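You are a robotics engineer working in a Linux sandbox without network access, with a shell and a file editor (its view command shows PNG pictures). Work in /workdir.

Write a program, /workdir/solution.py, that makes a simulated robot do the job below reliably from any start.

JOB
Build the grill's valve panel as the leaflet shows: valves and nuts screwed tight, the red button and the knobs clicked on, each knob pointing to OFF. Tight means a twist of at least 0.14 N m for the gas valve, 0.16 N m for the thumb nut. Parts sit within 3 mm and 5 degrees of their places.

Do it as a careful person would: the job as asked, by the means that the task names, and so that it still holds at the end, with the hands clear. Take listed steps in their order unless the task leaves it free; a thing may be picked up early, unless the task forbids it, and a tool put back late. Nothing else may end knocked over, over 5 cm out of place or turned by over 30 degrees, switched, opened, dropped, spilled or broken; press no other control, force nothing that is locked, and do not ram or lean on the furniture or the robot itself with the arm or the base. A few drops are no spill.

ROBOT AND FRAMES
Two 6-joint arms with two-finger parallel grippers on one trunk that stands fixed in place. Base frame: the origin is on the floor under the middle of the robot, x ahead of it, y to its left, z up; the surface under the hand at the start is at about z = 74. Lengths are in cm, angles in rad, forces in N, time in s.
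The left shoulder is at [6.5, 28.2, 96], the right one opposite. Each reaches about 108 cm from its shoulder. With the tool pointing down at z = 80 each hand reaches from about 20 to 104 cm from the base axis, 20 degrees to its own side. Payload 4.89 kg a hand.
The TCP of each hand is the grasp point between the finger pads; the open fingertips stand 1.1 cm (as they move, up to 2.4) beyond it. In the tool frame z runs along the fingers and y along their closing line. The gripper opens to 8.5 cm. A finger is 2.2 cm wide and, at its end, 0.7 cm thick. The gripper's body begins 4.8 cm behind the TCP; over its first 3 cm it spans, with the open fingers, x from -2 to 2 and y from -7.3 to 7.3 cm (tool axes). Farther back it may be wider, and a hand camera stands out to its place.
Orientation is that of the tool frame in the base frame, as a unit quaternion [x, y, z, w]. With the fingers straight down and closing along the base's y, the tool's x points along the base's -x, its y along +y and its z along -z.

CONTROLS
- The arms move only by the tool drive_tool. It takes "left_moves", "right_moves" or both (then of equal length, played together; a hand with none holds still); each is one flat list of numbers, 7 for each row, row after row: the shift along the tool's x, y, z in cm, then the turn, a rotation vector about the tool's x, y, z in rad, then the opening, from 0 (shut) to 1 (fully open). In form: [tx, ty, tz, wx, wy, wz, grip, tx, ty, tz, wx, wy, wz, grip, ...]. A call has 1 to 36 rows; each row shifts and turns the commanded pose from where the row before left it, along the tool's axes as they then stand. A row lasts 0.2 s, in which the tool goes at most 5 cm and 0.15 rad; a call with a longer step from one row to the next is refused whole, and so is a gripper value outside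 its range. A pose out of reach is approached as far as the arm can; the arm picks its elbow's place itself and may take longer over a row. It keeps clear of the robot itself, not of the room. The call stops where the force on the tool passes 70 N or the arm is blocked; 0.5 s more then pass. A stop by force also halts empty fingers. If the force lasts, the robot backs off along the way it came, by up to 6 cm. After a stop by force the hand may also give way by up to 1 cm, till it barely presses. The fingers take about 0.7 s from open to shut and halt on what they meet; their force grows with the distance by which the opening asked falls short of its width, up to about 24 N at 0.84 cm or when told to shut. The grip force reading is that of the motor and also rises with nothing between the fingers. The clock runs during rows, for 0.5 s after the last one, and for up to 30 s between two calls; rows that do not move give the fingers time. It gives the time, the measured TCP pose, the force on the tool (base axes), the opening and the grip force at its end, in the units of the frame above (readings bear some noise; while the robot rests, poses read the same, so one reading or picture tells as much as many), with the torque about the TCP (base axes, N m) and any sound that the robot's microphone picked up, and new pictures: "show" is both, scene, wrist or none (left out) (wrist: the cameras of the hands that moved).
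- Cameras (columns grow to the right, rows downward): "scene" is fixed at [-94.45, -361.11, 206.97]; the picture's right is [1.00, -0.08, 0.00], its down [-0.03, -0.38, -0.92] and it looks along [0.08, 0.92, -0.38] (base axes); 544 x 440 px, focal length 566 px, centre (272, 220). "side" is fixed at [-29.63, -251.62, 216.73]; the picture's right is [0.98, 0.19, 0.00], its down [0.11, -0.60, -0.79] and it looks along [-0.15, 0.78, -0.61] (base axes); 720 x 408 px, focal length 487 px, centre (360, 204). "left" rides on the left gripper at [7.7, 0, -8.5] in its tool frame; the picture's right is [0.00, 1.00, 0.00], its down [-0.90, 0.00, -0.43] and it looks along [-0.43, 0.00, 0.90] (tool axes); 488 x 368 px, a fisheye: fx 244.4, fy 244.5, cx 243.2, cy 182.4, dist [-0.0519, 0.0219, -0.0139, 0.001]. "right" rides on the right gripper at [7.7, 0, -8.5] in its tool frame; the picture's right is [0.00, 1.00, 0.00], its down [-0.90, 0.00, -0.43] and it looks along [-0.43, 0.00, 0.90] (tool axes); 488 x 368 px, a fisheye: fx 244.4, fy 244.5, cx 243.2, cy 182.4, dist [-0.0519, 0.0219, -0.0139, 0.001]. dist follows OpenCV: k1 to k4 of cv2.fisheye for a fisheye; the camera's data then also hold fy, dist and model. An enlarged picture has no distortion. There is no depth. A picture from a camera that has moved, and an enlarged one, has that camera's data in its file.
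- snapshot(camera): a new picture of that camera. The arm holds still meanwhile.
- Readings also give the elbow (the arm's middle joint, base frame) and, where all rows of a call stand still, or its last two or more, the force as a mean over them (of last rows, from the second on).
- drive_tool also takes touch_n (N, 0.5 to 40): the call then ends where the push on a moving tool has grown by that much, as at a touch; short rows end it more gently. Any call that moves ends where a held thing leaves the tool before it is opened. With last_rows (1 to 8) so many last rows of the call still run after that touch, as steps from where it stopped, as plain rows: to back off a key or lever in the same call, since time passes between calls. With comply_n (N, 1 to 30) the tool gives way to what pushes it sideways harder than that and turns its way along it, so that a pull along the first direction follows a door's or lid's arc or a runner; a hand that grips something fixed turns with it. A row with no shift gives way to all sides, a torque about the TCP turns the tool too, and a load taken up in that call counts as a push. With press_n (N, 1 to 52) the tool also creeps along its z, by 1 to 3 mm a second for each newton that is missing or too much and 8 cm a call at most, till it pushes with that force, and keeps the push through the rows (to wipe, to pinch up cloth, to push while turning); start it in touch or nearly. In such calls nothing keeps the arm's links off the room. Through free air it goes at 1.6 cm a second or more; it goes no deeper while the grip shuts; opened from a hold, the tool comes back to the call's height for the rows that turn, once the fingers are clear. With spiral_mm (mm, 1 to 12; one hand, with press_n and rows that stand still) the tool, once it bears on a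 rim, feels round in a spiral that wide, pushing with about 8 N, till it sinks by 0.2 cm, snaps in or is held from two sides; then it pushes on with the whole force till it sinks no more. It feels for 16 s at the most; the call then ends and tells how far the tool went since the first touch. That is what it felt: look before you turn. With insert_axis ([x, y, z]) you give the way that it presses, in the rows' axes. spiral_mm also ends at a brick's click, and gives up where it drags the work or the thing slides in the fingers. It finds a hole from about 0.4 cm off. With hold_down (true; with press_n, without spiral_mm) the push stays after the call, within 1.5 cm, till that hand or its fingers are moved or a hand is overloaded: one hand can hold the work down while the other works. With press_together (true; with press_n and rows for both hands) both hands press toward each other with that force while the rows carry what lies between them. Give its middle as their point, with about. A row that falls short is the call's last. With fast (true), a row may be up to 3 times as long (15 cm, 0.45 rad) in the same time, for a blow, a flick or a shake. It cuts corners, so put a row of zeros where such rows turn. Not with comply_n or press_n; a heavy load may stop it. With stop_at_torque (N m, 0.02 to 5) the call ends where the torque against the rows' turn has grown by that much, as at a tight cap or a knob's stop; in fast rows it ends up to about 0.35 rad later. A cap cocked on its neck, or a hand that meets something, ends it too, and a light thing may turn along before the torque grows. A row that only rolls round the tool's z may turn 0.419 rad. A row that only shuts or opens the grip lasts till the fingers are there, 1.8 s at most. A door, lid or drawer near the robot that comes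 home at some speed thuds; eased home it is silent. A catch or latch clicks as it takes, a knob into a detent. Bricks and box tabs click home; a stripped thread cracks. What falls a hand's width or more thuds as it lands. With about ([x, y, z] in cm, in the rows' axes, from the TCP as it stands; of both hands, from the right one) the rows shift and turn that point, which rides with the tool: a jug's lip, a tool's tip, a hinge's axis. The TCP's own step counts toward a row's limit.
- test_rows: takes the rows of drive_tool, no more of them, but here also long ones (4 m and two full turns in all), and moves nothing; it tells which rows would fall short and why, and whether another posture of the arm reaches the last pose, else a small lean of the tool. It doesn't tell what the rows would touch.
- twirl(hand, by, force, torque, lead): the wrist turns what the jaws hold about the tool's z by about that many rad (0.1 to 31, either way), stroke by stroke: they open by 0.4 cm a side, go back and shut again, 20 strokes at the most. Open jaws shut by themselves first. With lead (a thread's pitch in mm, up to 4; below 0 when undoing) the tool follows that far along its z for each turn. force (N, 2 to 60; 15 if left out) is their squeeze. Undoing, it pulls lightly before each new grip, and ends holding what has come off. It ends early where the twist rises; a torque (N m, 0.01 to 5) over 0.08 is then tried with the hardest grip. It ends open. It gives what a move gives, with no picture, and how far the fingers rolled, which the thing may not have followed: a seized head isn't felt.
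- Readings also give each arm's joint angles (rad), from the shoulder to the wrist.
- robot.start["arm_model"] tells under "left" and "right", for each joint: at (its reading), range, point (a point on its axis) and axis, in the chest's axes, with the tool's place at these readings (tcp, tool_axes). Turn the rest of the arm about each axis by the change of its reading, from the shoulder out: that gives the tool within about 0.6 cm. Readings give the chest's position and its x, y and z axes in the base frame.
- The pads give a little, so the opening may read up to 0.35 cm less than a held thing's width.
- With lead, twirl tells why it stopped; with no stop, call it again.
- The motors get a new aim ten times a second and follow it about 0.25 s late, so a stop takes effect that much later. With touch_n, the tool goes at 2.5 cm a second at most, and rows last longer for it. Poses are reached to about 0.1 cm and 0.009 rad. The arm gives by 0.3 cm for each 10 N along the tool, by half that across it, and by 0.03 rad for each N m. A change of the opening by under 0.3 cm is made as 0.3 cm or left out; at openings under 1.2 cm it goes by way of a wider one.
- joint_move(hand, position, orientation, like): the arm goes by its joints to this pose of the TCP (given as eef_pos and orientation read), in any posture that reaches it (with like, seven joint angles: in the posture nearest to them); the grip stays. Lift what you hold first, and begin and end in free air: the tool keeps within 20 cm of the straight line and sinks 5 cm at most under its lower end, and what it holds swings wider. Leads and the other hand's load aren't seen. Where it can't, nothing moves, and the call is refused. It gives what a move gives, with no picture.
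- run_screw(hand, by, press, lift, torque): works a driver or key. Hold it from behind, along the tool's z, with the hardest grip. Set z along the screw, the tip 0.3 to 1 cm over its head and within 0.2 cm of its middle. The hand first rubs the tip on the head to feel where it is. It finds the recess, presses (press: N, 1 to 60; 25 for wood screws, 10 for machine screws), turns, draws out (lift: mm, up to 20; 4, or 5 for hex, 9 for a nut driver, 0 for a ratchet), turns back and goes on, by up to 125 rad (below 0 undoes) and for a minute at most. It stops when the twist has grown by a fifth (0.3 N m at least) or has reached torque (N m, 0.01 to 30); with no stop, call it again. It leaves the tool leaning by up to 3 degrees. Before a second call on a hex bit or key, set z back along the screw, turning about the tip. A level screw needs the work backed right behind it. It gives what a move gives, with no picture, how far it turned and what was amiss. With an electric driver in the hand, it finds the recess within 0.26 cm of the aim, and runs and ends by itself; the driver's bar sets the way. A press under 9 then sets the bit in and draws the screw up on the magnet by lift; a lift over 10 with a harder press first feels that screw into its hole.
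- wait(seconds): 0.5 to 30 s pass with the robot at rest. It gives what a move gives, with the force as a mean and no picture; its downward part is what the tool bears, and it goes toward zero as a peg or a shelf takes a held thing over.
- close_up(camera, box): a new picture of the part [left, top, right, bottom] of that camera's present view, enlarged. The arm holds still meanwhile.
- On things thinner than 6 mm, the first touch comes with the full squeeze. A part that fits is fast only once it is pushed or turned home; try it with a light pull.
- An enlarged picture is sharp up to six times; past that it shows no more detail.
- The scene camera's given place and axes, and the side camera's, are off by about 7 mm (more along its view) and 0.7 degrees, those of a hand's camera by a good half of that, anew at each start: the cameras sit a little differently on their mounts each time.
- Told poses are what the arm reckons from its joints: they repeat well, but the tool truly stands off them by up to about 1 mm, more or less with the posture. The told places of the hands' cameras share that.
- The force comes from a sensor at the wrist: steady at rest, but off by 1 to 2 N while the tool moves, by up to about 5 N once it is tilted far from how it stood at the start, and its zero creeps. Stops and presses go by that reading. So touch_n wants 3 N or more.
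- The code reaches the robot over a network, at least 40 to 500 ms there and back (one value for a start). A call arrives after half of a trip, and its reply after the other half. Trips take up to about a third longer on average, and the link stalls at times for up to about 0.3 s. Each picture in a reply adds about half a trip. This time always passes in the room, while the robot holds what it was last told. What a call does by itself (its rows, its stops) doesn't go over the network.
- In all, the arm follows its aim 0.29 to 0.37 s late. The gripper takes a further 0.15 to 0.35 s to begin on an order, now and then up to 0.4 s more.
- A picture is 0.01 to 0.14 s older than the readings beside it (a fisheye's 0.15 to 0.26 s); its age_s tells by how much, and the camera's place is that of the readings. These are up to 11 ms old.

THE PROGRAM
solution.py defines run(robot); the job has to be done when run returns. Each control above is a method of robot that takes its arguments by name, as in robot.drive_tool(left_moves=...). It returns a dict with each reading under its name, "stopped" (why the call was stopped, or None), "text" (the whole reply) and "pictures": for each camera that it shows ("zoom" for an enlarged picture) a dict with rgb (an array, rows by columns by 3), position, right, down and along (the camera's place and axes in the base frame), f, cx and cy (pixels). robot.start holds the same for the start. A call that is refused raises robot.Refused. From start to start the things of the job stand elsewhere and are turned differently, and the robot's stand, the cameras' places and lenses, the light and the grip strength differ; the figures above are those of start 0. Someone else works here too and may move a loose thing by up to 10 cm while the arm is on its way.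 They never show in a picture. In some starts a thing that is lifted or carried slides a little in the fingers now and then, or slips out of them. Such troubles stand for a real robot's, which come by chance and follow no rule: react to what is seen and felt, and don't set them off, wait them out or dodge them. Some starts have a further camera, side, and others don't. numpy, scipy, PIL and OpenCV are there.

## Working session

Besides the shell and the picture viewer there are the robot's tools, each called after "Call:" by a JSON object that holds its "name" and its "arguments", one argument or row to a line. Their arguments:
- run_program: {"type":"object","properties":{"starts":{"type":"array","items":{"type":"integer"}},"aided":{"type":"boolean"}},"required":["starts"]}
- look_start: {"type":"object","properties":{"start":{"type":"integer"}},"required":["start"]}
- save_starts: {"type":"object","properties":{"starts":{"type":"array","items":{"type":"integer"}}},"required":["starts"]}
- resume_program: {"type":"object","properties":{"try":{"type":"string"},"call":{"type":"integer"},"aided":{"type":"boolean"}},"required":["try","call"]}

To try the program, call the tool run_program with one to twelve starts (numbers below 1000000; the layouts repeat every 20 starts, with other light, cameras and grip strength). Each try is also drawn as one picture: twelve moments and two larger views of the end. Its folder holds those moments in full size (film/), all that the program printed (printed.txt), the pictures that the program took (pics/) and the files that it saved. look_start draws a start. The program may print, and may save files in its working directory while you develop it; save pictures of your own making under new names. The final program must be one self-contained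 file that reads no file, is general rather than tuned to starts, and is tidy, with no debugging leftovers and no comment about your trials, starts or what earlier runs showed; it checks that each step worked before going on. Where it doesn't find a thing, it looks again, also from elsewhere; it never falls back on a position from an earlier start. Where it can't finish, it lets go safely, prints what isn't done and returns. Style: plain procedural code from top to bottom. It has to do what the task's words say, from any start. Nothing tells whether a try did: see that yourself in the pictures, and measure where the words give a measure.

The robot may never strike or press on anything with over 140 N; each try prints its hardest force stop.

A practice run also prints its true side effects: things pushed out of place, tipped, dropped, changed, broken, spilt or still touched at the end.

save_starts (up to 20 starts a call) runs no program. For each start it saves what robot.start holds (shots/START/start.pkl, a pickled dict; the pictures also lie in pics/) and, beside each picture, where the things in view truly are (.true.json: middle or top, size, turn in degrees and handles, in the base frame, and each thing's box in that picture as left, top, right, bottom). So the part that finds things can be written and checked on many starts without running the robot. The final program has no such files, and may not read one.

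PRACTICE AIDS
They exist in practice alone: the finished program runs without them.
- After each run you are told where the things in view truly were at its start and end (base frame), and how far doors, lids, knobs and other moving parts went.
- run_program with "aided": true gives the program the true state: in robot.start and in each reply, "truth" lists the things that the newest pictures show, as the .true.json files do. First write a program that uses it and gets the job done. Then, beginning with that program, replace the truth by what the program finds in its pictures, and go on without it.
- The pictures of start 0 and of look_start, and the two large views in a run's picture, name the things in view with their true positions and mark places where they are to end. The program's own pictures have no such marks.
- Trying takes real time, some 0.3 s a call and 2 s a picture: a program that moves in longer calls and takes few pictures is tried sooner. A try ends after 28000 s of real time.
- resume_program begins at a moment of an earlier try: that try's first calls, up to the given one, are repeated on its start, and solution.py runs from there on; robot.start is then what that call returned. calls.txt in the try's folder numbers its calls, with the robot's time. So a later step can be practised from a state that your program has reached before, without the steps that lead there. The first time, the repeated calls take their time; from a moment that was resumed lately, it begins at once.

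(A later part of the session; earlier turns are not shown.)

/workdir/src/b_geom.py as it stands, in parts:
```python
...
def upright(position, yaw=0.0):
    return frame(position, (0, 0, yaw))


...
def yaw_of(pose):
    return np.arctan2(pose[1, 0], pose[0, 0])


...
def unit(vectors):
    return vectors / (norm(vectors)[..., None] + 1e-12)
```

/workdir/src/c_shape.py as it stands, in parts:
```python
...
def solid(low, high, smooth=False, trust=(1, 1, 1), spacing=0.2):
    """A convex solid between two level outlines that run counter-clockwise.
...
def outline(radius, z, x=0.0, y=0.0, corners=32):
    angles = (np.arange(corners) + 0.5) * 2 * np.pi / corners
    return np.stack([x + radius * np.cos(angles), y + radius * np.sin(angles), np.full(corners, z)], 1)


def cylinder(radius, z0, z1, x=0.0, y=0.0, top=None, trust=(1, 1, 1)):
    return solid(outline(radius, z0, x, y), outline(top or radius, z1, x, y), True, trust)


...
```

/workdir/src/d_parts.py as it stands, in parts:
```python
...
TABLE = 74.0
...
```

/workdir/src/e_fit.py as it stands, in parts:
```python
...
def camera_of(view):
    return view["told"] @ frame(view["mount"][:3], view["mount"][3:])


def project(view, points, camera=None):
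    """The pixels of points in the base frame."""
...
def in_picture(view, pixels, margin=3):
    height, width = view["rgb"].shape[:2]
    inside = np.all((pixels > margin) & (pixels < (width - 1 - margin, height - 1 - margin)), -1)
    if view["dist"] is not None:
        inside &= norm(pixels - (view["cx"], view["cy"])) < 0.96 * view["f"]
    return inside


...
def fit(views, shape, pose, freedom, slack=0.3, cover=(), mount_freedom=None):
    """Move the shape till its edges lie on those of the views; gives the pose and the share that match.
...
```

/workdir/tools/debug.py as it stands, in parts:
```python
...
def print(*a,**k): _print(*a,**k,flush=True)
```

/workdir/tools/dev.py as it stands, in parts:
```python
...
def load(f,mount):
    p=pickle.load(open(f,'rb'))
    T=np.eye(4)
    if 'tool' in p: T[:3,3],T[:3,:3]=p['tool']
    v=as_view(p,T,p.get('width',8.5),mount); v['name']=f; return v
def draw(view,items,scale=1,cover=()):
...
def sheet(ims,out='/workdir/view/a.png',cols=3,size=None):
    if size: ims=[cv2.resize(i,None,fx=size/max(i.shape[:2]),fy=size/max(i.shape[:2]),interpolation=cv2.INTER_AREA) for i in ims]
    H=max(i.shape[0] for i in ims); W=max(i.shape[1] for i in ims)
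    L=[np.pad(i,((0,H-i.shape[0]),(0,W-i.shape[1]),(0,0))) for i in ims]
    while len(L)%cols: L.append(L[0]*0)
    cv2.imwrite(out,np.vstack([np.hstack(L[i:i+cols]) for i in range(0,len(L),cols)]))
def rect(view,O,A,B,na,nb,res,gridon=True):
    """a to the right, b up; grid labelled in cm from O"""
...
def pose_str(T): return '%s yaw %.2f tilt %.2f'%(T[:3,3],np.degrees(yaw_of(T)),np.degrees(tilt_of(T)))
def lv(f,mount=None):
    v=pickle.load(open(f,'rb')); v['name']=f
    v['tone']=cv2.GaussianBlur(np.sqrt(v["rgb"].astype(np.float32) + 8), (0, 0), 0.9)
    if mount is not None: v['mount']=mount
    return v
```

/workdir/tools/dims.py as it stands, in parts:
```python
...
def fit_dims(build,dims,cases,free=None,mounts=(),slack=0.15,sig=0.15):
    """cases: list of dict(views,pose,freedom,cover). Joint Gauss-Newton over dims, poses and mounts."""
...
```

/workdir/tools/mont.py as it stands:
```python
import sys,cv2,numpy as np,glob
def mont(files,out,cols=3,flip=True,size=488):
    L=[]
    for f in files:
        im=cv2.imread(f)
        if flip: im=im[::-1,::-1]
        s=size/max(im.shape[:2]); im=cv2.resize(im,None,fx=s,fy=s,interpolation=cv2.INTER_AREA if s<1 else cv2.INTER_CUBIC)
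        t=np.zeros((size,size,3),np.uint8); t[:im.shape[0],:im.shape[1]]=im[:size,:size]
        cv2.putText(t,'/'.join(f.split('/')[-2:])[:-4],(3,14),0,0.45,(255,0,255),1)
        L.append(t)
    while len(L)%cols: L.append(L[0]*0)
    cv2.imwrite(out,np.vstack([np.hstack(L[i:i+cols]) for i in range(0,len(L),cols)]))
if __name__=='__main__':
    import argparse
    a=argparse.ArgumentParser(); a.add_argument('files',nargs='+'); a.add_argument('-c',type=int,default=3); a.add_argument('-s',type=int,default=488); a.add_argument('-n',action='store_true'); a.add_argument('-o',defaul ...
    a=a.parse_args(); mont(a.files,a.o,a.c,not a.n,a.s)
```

```bash
cd /workdir && sed -n 1,60p view/truth.txt | cut -c1-200; ls runs/003_start0 runs/008_start0 runs/006_start0 | head -120
```

```text
== 0 [56.98, 30.42, 103.91] [61.71, -24.62, 102.02] [0.0, 1.0, 0.0, -0.001] [-0.01, 0.0, 96.02] ['scene', 'right', 'left', 'side'] (368, 488, 3) 244.4
    control knob [57.3, -28.1, 75.2] [3.6, 3.4, 2.4] -22.0 0 [74.0, 76.4] 
    control knob [49.8, -27.2, 75.2] [3.6, 3.4, 2.4] -180.0 0 [74.0, 76.4] 
    control knob [39.4, -27.0, 75.2] [3.6, 3.4, 2.4] 1.0 0 [74.0, 76.4] 
    fascia plate [39.2, -5.2, 74.8] [30.6, 5.8, 1.7] -87.0 0 [74.0, 75.7] 
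    gas manifold [52.8, -5.6, 78.7] [29.0, 10.4, 9.3] 99.0 0 [74.0, 83.3] 
    gas valve [49.5, 25.0, 75.3] [2.6, 3.0, 4.8] 99.0 90 [74.0, 76.6] 
    gas valve [45.6, 32.5, 75.3] [2.6, 3.0, 4.8] 3.0 90 [74.0, 76.6] 
    gas valve [37.4, 20.7, 75.3] [2.6, 3.0, 4.8] 151.0 90 [74.0, 76.6] 
    leaflet [79.2, -5.2, 87.3] [42.0, 19.3, 26.5] -85.0 0 [74.0, 100.5] 
    peg board [54.0, 16.0, 75.3] [5.0, 17.0, 2.6] -82.0 0 [74.0, 76.6] 
    sealing washer [48.2, 15.2, 76.2] [2.3, 2.2, 0.4] -82.0 0 [76.0, 76.4] 
    sealing washer [54.0, 16.0, 76.2] [2.3, 2.2, 0.4] -82.0 0 [76.0, 76.4] 
    sealing washer [59.7, 16.7, 76.2] [2.3, 2.2, 0.4] -82.0 0 [76.0, 76.4] 
    spark button [70.3, -37.0, 74.9] [1.9, 1.9, 1.8] -9.0 0 [74.0, 75.8] 
    thumb nut [62.5, -25.5, 74.7] [2.4, 2.4, 1.4] 86.0 0 [74.0, 75.4] 
    thumb nut [31.8, -6.3, 74.7] [2.4, 2.4, 1.4] -76.0 0 [74.0, 75.4] 
== 1 [65.31, 22.85, 102.4] [64.6, -29.53, 109.64] [-0.001, 1.0, 0.0, 0.0] [-0.0, -0.0, 96.0] ['scene', 'right', 'left', 'side'] (368, 488, 3) 244.4
    control knob [64.4, -20.8, 75.2] [3.6, 3.4, 2.4] 159.0 0 [74.0, 76.4] 
    control knob [56.6, -31.1, 75.2] [3.6, 3.4, 2.4] 87.0 0 [74.0, 76.4] 
    control knob [75.4, -23.0, 75.2] [3.6, 3.4, 2.4] -176.0 0 [74.0, 76.4] 
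    fascia plate [37.1, 13.0, 74.8] [30.6, 5.8, 1.7] -93.0 0 [74.0, 75.7] 
    gas manifold [55.4, -1.7, 78.7] [29.0, 10.4, 9.3] 98.0 0 [74.0, 83.3] 
    gas valve [49.2, 39.6, 75.3] [2.6, 3.0, 4.8] 32.0 90 [74.0, 76.6] 
    gas valve [37.5, 34.7, 75.3] [2.6, 3.0, 4.8] 11.0 90 [74.0, 76.6] 
    gas valve [58.2, 40.1, 75.3] [2.6, 3.0, 4.8] -16.0 90 [74.0, 76.6] 
    leaflet [80.1, 10.5, 87.3] [42.0, 19.3, 26.5] -89.0 0 [74.0, 100.5] 
    peg board [57.2, 20.3, 75.3] [5.0, 17.0, 2.6] -102.0 0 [74.0, 76.6] 
    sealing washer [51.5, 21.5, 76.2] [2.3, 2.2, 0.4] -102.0 0 [76.0, 76.4] 
    sealing washer [57.2, 20.3, 76.2] [2.3, 2.2, 0.4] -102.0 0 [76.0, 76.4] 
    sealing washer [62.9, 19.1, 76.2] [2.3, 2.2, 0.4] -102.0 0 [76.0, 76.4] 
    spark button [39.3, -14.0, 74.9] [1.9, 1.9, 1.8] -40.0 0 [74.0, 75.8] 
    thumb nut [35.9, -19.7, 74.7] [2.4, 2.4, 1.4] 111.0 0 [74.0, 75.4] 
    thumb nut [41.4, -27.5, 74.7] [2.4, 2.4, 1.4] 60.0 0 [74.0, 75.4] 
== 2 [60.37, 22.81, 106.25] [62.51, -29.42, 101.14] [0.0, 1.0, 0.0, 0.0] [0.01, -0.01, 95.99] ['scene', 'right', 'left', 'side'] (368, 488, 3) 244.4
    control knob [39.8, -27.0, 75.2] [3.6, 3.4, 2.4] -121.0 0 [74.0, 76.4] 
    control knob [51.1, -23.3, 75.2] [3.6, 3.4, 2.4] -151.0 0 [74.0, 76.4] 
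    control knob [40.6, -14.5, 75.2] [3.6, 3.4, 2.4] 180.0 0 [74.0, 76.4] 
    fascia plate [32.1, 1.2, 74.8] [30.6, 5.8, 1.7] -87.0 0 [74.0, 75.7] 
    gas manifold [51.7, -2.2, 78.7] [29.0, 10.4, 9.3] -97.0 0 [74.0, 83.3] 
    gas valve [30.8, 25.2, 75.3] [2.6, 3.0, 4.8] -41.0 90 [74.0, 76.6] 
    gas valve [45.7, 33.8, 75.3] [2.6, 3.0, 4.8] -13.0 90 [74.0, 76.6] 
    gas valve [53.0, 36.8, 75.3] [2.6, 3.0, 4.8] -144.0 90 [74.0, 76.6] 
    leaflet [70.5, 2.3, 87.3] [42.0, 19.3, 26.5] -92.0 0 [74.0, 100.5] 
    peg board [46.4, 26.2, 75.3] [5.0, 17.0, 2.6] -89.0 0 [74.0, 76.6] 
    sealing washer [40.6, 26.0, 76.2] [2.3, 2.2, 0.4] -89.0 0 [76.0, 76.4] 
    sealing washer [46.4, 26.2, 76.2] [2.3, 2.2, 0.4] -89.0 0 [76.0, 76.4] 
    sealing washer [52.2, 26.3, 76.2] [2.3, 2.2, 0.4] -89.0 0 [76.0, 76.4] 
    spark button [45.9, -29.0, 74.9] [1.9, 1.9, 1.8] 128.0 0 [74.0, 75.8] 
    thumb nut [60.4, -23.3, 74.7] [2.4, 2.4, 1.4] 111.0 0 [74.0, 75.4] 
    thumb nut [37.3, -32.5, 74.7] [2.4, 2.4, 1.4] -82.0 0 [74.0, 75.4] 
== 3 [54.52, 46.2, 106.34] [54.36, -13.73, 107.14] [0.0, 1.0, 0.0, 0.0] [0.01, -0.0, 96.02] ['scene', 'right', 'left', 'side'] (368, 488, 3) 244.4
    control knob [33.1, -20.0, 75.2] [3.6, 3.4, 2.4] 163.0 0 [74.0, 76.4] 
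    control knob [46.7, -22.2, 75.2] [3.6, 3.4, 2.4] 5.0 0 [74.0, 76.4] 
    control knob [47.2, -10.3, 75.2] [3.6, 3.4, 2.4] -106.0 0 [74.0, 76.4] 
    fascia plate [31.2, 15.2, 74.8] [30.6, 5.8, 1.7] 85.0 0 [74.0, 75.7] 
    gas manifold [45.0, 9.1, 78.7] [29.0, 10.4, 9.3] -98.0 0 [74.0, 83.3] 
    gas valve [62.3, 46.3, 75.3] [2.6, 3.0, 4.8] -8.0 90 [74.0, 76.6] 
    gas valve [41.6, 41.5, 75.3] [2.6, 3.0, 4.8] 111.0 90 [74.0, 76.6] 
    gas valve [56.3, 24.3, 75.3] [2.6, 3.0, 4.8] 175.0 90 [74.0, 76.6] 
runs/003_start0:
calls.txt
film
film.png
k0.pkl
k0.png
k1.pkl
k1.png
k2.pkl
k2.png
k3.pkl
k3.png
l0.pkl
l0.png
l1.pkl
l1.png
l2.pkl
l2.png
l3.pkl
l3.png
l4.pkl
l4.png
l5.pkl
l5.png
l6.pkl
l6.png
l7.pkl
l7.png
l8.pkl
l8.png
m0.pkl
m0.png
m1.pkl
m1.png
m2.pkl
m2.png
m3.pkl
m3.png
m4.pkl
m4.png
m5.pkl
m5.png
m6.pkl
m6.png
p0.pkl
p0.png
p1.pkl
p1.png
p2.pkl
p2.png
pics
printed.txt
solution.py
v0.pkl
v0.png
v1.pkl
v1.png
v2.pkl
v2.png
v3.pkl
v3.png
v4.pkl
v4.png

runs/006_start0:
cal00.pkl
cal00.png
cal01.pkl
cal01.png
cal02.pkl
cal02.png
cal10.pkl
cal10.png
cal11.pkl
cal11.png
cal12.pkl
cal12.png
cal20.pkl
cal20.png
cal21.pkl
cal21.png
cal22.pkl
cal22.png
cal30.pkl
cal30.png
cal31.pkl
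cal31.png
cal32.pkl
cal32.png
calls.txt
film
film.png
man0.pkl
man0.png
man1.pkl
man1.png
man2.pkl
man2.png
pics
printed.txt
solution.py
w0_a.pkl
w0_a.png
w0_b.pkl
w0_b.png
w0_c.pkl
w0_c.png
w0_d.pkl
w0_d.png
w0_e.pkl
w0_e.png
w1_a.pkl
w1_a.png
w1_b.pkl
w1_b.png
w1_c.pkl
w1_c.png
w1_d.pkl
w1_d.png
w1_e.pkl
```

View /workdir/view/layouts.png

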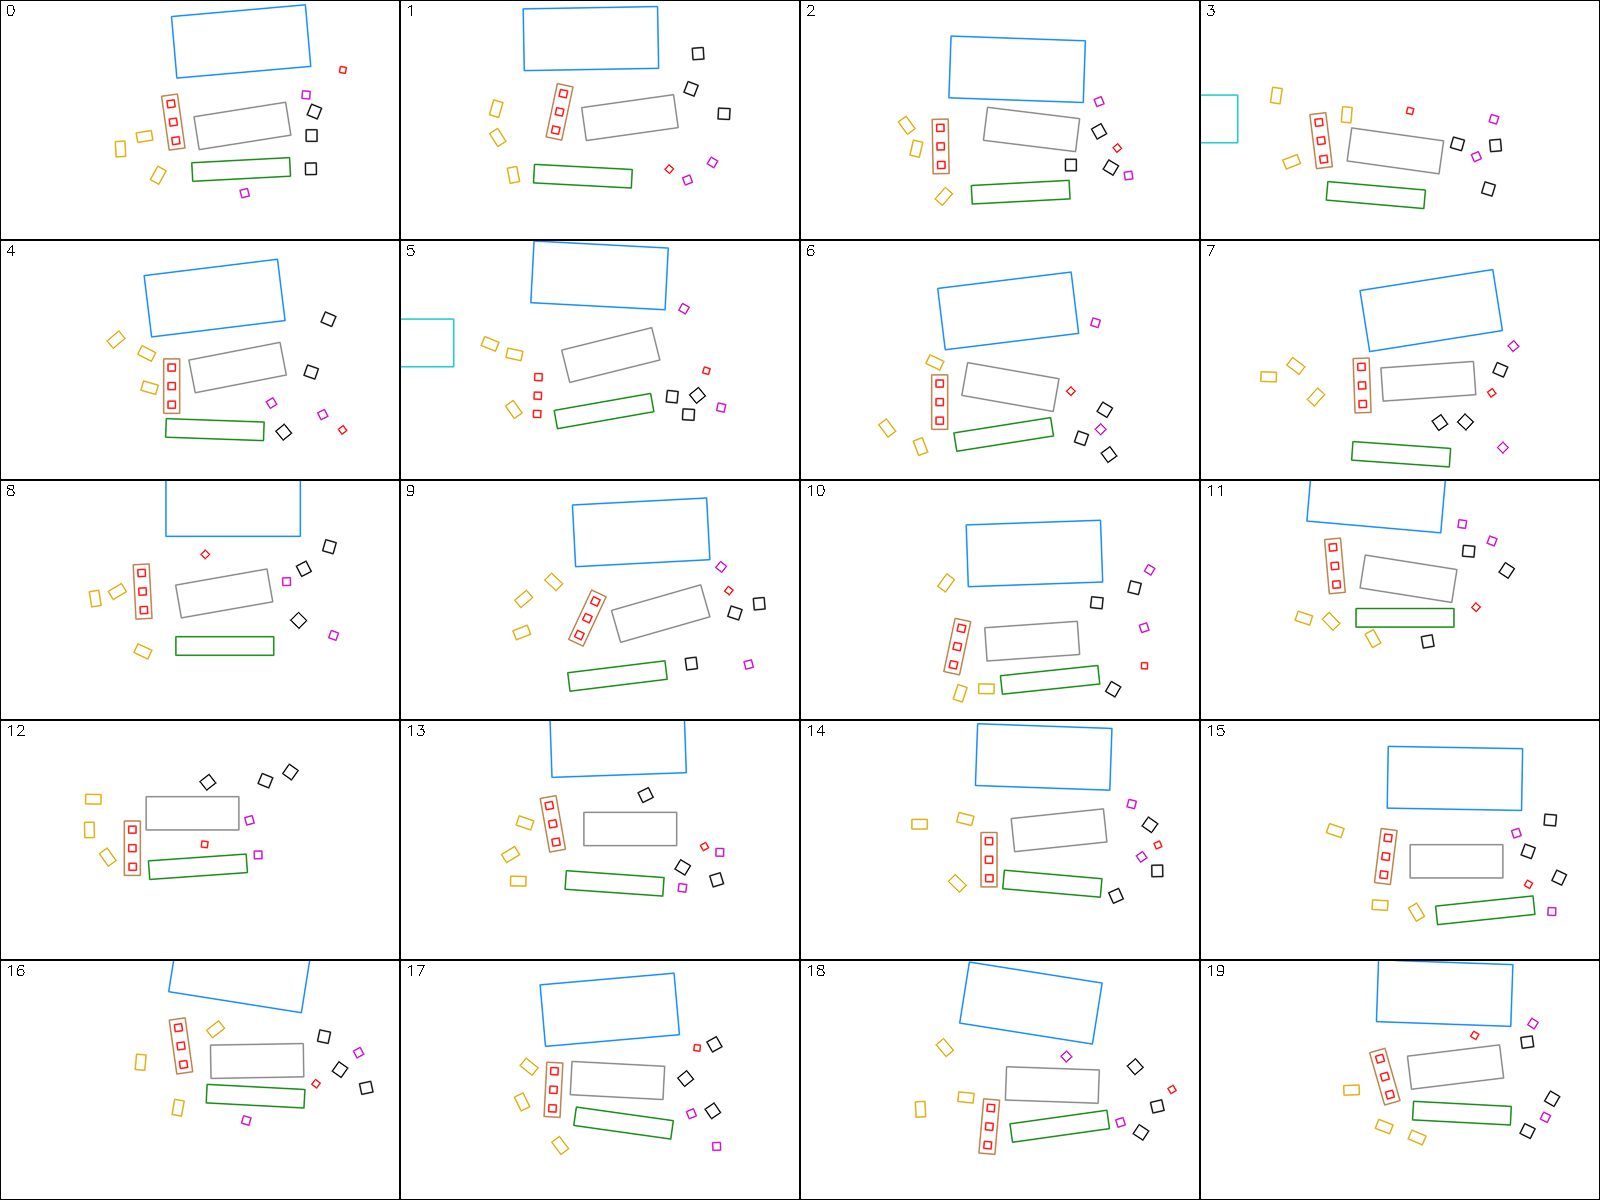

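```bash
cd /workdir && ls runs/008_start0/*.png runs/009_start0/*.png runs/010_start0/*.png; python3 tools/mont.py runs/008_start0/v1_{a,b,c,d,e,f}.png runs/003_start0/k{0,1,2,3}.png runs/008_start0/t{1,2}.png -c 4 -s 380
```

```text
runs/008_start0/film.png
runs/008_start0/t1.png
runs/008_start0/t2.png
runs/008_start0/v1_a.png
runs/008_start0/v1_b.png
runs/008_start0/v1_c.png
runs/008_start0/v1_d.png
runs/008_start0/v1_e.png
runs/008_start0/v1_f.png
runs/008_start0/v1_s1.png
runs/008_start0/v1_s2.png
runs/009_start0/film.png
runs/009_start0/t0.png
runs/009_start0/t0s.png
runs/009_start0/t1.png
runs/009_start0/t1s.png
runs/009_start0/t2.png
runs/009_start0/t2s.png
runs/010_start0/as.png
runs/010_start0/bs.png
runs/010_start0/film.png
```

View /workdir/view/a.png

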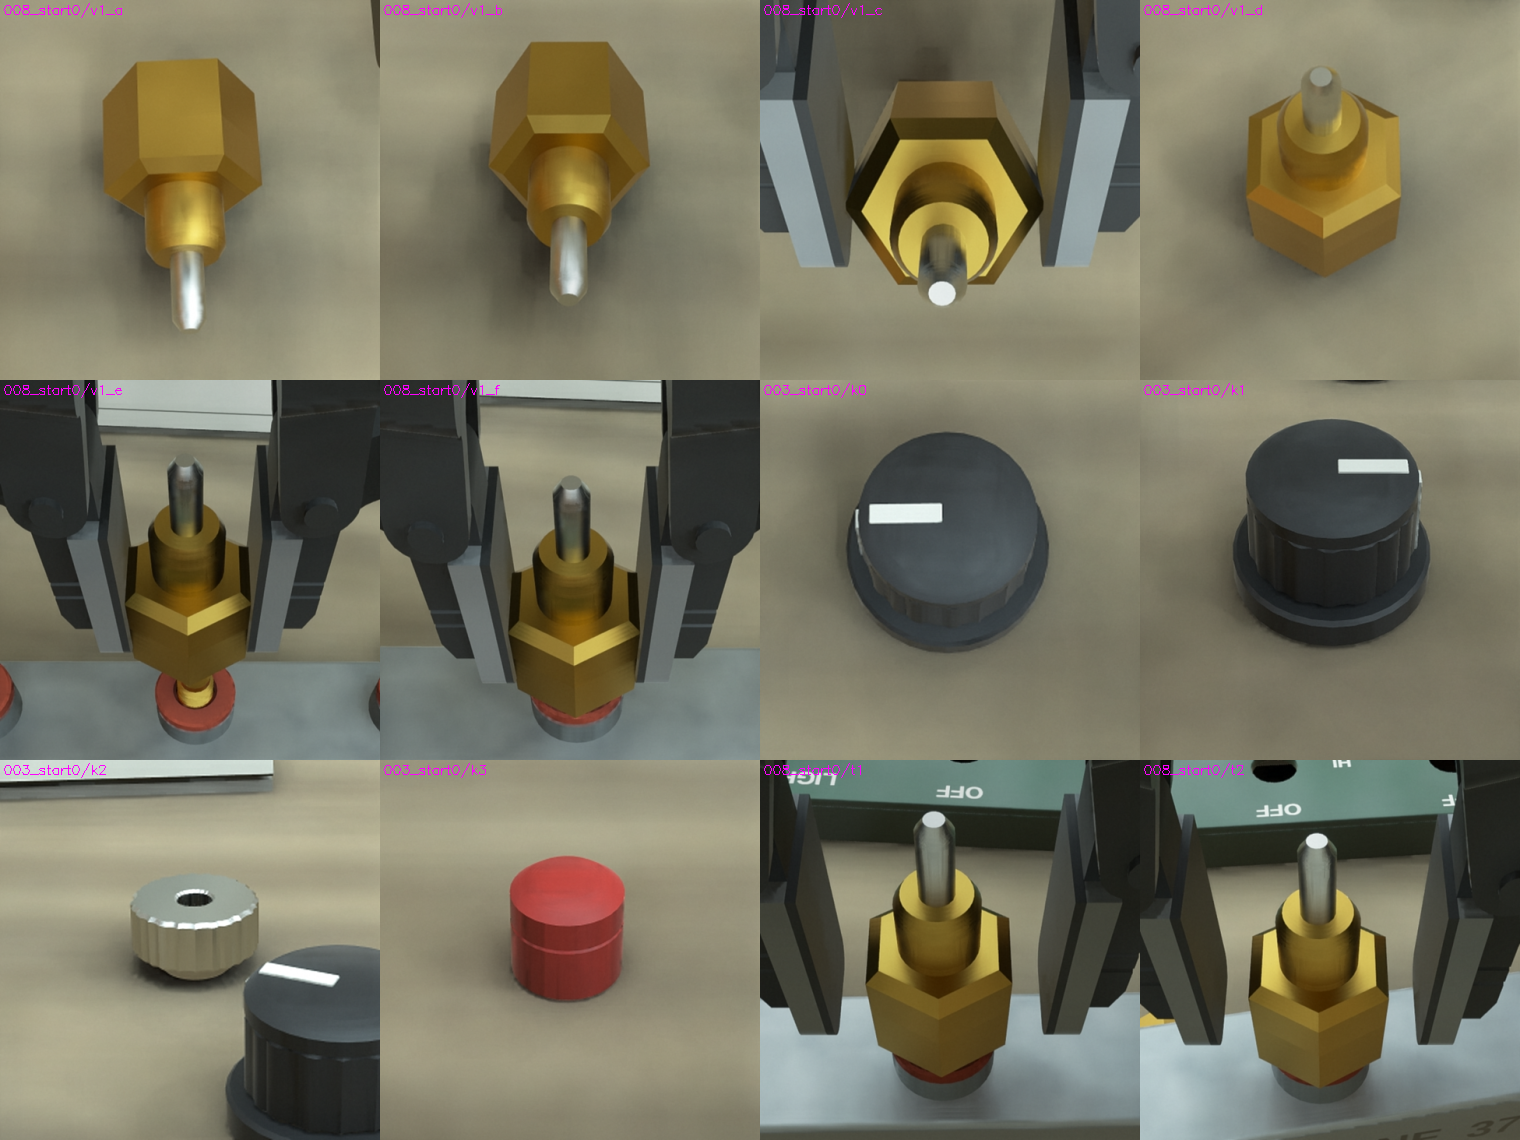

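```bash
cd /workdir && cat > /tmp/vd.py <<'EOF'
exec(open('/workdir/tools/dims.py').read())
m=np.array([-0.25293,-0.1124,-0.1421,0.00883,-0.00328,0.0001])
def build(d):
    return [
    solid(outline(d['R'], 0, corners=6), outline(d['R'], d['h'], corners=6), spacing=0.15),
    solid(outline(d['R'], d['h'], corners=6), outline(d['R2'], d['h2'], corners=6), trust=(0, 1, 1), spacing=0.15),
    cylinder(d['rb'], d['h2'], d['hb'], trust=(0.5, 1, 0.3)),
    cylinder(d['rb'], d['hb'], d['hb2'], top=d['rb2'], trust=(0, 1, 0.5)),
    cylinder(d['rs'], d['hb2'], d['hs'], trust=(0.3, 1, 0)),
    cylinder(d['rs'], d['hs'], d['hs2'], top=d['rs2'], trust=(0, 1, 0.5))]
d=dict(R=1.5,h=2.0,R2=1.27,h2=2.2,rb=.72,hb=3.2,hb2=3.4,rb2=.58,rs=.3,hs=4.55,hs2=4.8,rs2=.16)
def lying(c,yaw):
    a=-np.array([np.cos(yaw),np.sin(yaw),0]); T=np.eye(4)
    T[:3,:3]=np.stack([[0,0,1],np.cross(a,[0,0,1]),a],1); T[:3,3]=np.array([c[0],c[1],TABLE+1.3])-2.4*a
    return T
V={k:lv('runs/008_start0/%s.pkl'%k,m) for k in ['v1_a','v1_b','v1_c','v1_d','v1_e','v1_f','t1','t2']}
S=build(d)
P,q=fit([V['v1_a'],V['v1_b']],S,lying([45.6,32.5],np.radians(3)),[1,1,.1,0,0,.1],0.3); print(pose_str(P),q)
cases=[dict(views=[V['v1_a'],V['v1_b']],pose=P,freedom=np.array([1,1,.2,0,0,.1]))]
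best=None
for yaw in range(0,60,10):
    P,q=fit([V['v1_d']],S,upright([45.6,32.5,74],np.radians(yaw)),[1,1,.05,0,0,.1],0.4)
    if best is None or q>best[1]: best=P,q
print(pose_str(best[0]),best[1])
cases.append(dict(views=[V['v1_d']],pose=best[0],freedom=np.array([1,1,.02,0,0,.1])))
for k in ['v1_e','v1_f','t1','t2']:
    T=V[k]['tool']; best=None
    for z in (2.7,2.9,3.1):
      for yaw in (0,30):
        P,q=fit([V[k]],S,upright(T[:3,3]-[0,0,z],yaw_of(T)+np.radians(yaw)),[.2,.2,.3,0,0,.1],0.2)
        if best is None or q>best[1]: best=P,q
    print(k,pose_str(best[0]),best[1],(best[0]-T)[:3,3])
    cases.append(dict(views=[V[k]],pose=best[0],freedom=np.array([1,1,.3,0.01,0.01,.1])))
d=fit_dims(build,d,cases,slack=0.08)
S=build(d)
sheet([draw(v,[(S,c['pose'])]) for c in cases for v in c['views']],cols=4,size=400)
for c in cases: print((c['pose']-c['views'][0]['tool'])[:3,3])
EOF
python3 /tmp/vd.py
```

```text
[47.943 32.75  75.12 ] yaw 0.00 tilt 90.00 0.7232751541711858
[45.667 32.469 73.871] yaw 60.04 tilt 0.00 0.6556680348500471
v1_e [53.079 -7.776 81.749] yaw -141.09 tilt 0.00 0.6997093271067911 [ 0.029  0.114 -3.051]
v1_f [53.034 -7.857 79.439] yaw -140.57 tilt 0.00 0.7757804710531665 [ 0.014  0.143 -2.991]
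t1 [52.899 -7.921 79.183] yaw 37.95 tilt 0.00 0.7394706158140181 [-0.151  0.039 -3.117]
t2 [52.914 -7.894 78.819] yaw 28.19 tilt 0.00 0.7723459710976476 [-0.106  0.106 -3.141]
R=1.482(0.003) h=2.003(0.008) R2=1.204(0.004) h2=2.213(0.008) rb=0.733(0.004) hb=3.154(0.020) hb2=3.406(0.011) rb2=0.606(0.007) rs=0.304(0.005) hs=4.594(0.059) hs2=4.806(0.011) rs2=0.160(0.007)
   [47.929 32.749 75.162] yaw 144.80 tilt 90.00 [0.77, 0.79]
   [45.662 32.472 73.866] yaw 60.17 tilt 0.00 [0.78]
   [53.017 -7.791 81.801] yaw -141.15 tilt 0.22 [0.81]
   [53.021 -7.874 79.42 ] yaw -141.03 tilt 0.19 [0.84]
   [52.992 -7.901 79.296] yaw 37.91 tilt 0.11 [0.82]
   [53.007 -7.894 78.924] yaw 28.16 tilt 0.12 [0.86]
[ 2.329  0.299 -8.158]
[  0.022   0.052 -10.884]
[-0.033  0.099 -2.999]
[ 0.001  0.126 -3.01 ]
[-0.058  0.059 -3.004]
[-0.013  0.106 -3.036]
```

View /workdir/view/a.png

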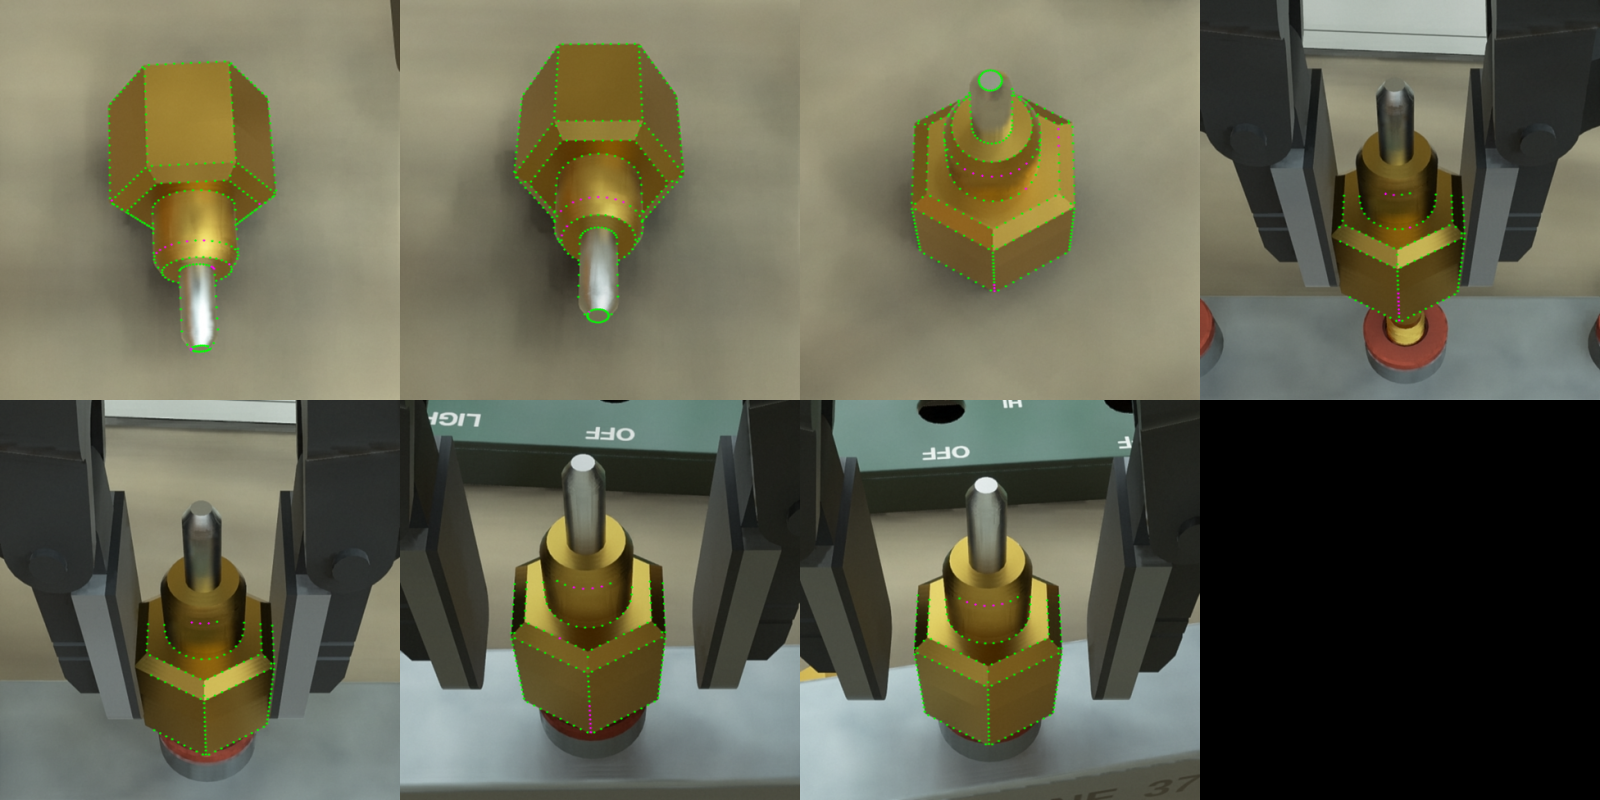

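```bash
cd /workdir && cat > /tmp/kd.py <<'EOF'
exec(open('/workdir/tools/dims.py').read())
mr=np.array([0.049,-0.107,-0.518,*np.radians([0.503,-0.075,-0.151])])
V={k:load('runs/003_start0/%s.pkl'%k,mr) for k in ['k0','k1','k2','k3']}
ims=[]
for k,c in (('k0',[49.8,-27.2]),('k1',[49.8,-27.2]),('k1',[39.4,-27]),('k0',[39.4,-27]),('k2',[62.5,-25.5]),('k3',[70.3,-37])):
    v=V[k]; O=np.array([*c,75.2]); px=project(v,O[None])
    if not in_picture(v,px)[0]: continue
    e=camera_of(v)[:3,3]-O; A=unit(np.cross([0,0,1],e)); 
    print(k,c,px,e)
    ims.append(rect(v,O-[0,0,1.2]+[0,0,1.5],A,np.array([0,0,1.]),500,500,100))
sheet(ims,cols=2)
EOF
python3 /tmp/kd.py
```

```text
k1 [49.8, -27.2] [[249.472 306.921]] [-11.414   0.14   11.401]
k0 [39.4, -27] [[249.337 285.659]] [-7.351  0.007 23.671]
k2 [62.5, -25.5] [[244.795 298.021]] [-24.114  -1.55   11.401]
k3 [70.3, -37] [[249.198 296.35 ]] [-14.984   0.04   11.451]
```

View /workdir/view/a.png

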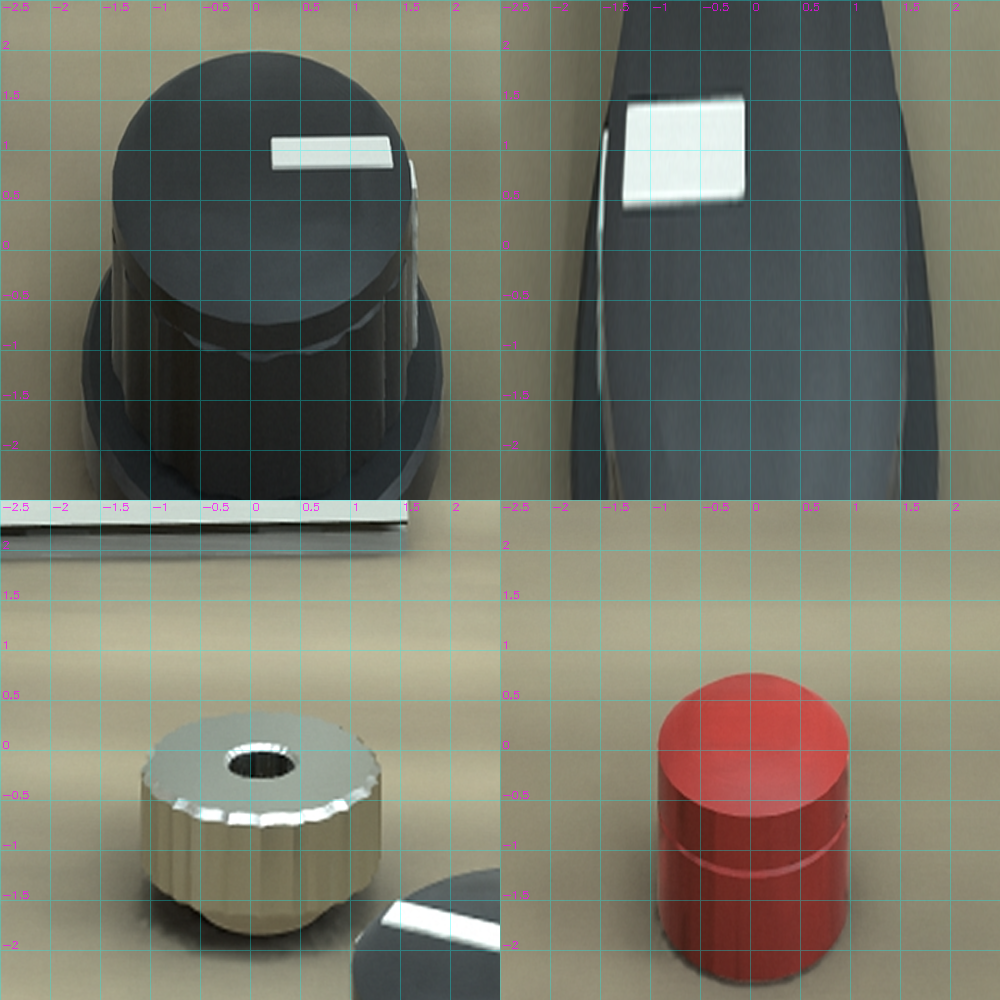

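```bash
cd /workdir && python3 tools/mont.py -n shots/{0,3,5,12}/pics/000_scene.png shots/{0,3}/pics/000_side.png -c 3 -s 540 2>&1 | tail -1; grep -v -E "control knob|fascia|gas |peg board|sealing|spark|thumb|^==" view/truth.txt | cut -c1-120 | grep -v "42.0, 19.3" | head -20; sed -n '/def run/,$p' runs/006_start0/solution.py | head -60
```

```text
    wire trivet [55.0, 69.3, 75.5] [21.9, 14.9, 3.0] -90.0 0 [74.0, 77.0] 
    wire trivet [60.0, 64.3, 75.5] [21.9, 14.9, 3.0] -90.0 0 [74.0, 77.0] 
def run(robot):
    L,R=new_arm(robot,'left'),new_arm(robot,'right')
    move(R,pointing_down([38,-52,102]))
    snapshot(L)
    P=upright([39.2,-5.2,74],np.radians(-86.6)); M=upright([52.8,-5.6,74],np.radians(99))
    V=[]
    move(L,pointing_down([42,-5,100]))
    for k,(yaw,tilt) in enumerate([(0,0),(-1.5,0),(1.5,0),(0,-0.5)]):
        T=upright([39.2,-5.2,75.7],yaw)@frame(turn=(0,tilt,0))@frame([0,0,12])@DOWN
        move(L,T,rest=2)
        for i,x in enumerate((-10,0,10)): V.append(keep(close_up(L,carry(P,[[x-5,-3,1.7],[x+5,3,1.7]])),'cal%d%d'%(k,i)))
    P,q=fit(V,PLATE,P,[1,1,1,0,0,.1],0.6,mount_freedom=[.4,.4,.4,.01,.01,.01])
    print('plate',ps(P),q,'mount',list(np.round(L['mount'],5)))
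    move(L,pointing_down([52,-5,95]),rest=2)
    V=[keep(close_up(L,carry(M,[[x-5,-2,3],[x+5,2,9]])),'man%d'%i) for i,x in enumerate((-10,0,10))]
    M,q=fit(V,MANIFOLD,M,[1,1,1,0,0,.1],0.3); print('man',ps(M),q)
    for n,w in enumerate([[48.2,15.2,76],[54,16,76],[59.7,16.7,76]]):
        W=upright(w)
        L['opening']=4.2
        move(L,pointing_down([w[0],w[1],88]),pointing_down([w[0],w[1],82]),rest=2)
        v=keep(close_up(L,corners_of(WASHER,W)),'w%d_a'%n)
        W,q=fit([v],WASHER,W,[1,1,.05,0,0,0],0.3); print('washer',ps(W),q)
        say('down',L,move(L,pointing_down(W[:3,3]+[0,0,2.42-0.25]),pace=1))
        say('shut',L,set_fingers(L,[0,1.8,1.5][n]))
        H=inverse(L['tool'])@W
        keep(close_up(L,corners_of(WASHER,W)),'w%d_b'%n)
        say('lift',L,move(L,shifted(L['aim'],[0,0,10]),pace=2))
        S=M@frame([STUDS[n],0,SEAT_TOP])
        yaw=yaw_of(M)-np.pi/2
        move(L,pointing_down(S[:3,3]+[0,0,11],yaw),pointing_down(S[:3,3]+[0,0,2.2+3.5],yaw),rest=2)
        v=keep(close_up(L,np.vstack([corners_of(WASHER,L['tool']@H),S[:3,3]])),'w%d_c'%n)
        W2,q=fit([v],WASHER,L['tool']@H,[.3,.3,.1,.1,.1,0],0.2); print('held',ps(inverse(L['tool']@H)@W2),q)
        M2,q=fit([v],MANIFOLD,M,[.3,.3,.05,0,0,0.002],0.2,cover=placed(WASHER,W2)); print('man',ps(M2),q)
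        H=inverse(L['tool'])@W2
        S=M2@frame([STUDS[n],0,SEAT_TOP])
        G=shifted(L['tool'],S[:3,3]-W2[:3,3])
        move(L,shifted(G,[0,0,1.6])); settle(L,shifted(G,[0,0,1.6]))
        say('place',L,move(L,shifted(G,[0,0,-0.3]),pace=0.15,touch_n=3)); print('goal',G[:3,3])
        keep(close_up(L,corners_of(WASHER,S)),'w%d_d'%n)
        say('open',L,set_fingers(L,3.4))
        move(L,shifted(L['aim'],[0,0,3]),rest=2)
        keep(close_up(L,corners_of(WASHER,S)),'w%d_e'%n)
        move(L,shifted(L['aim'],[0,0,7]))
```

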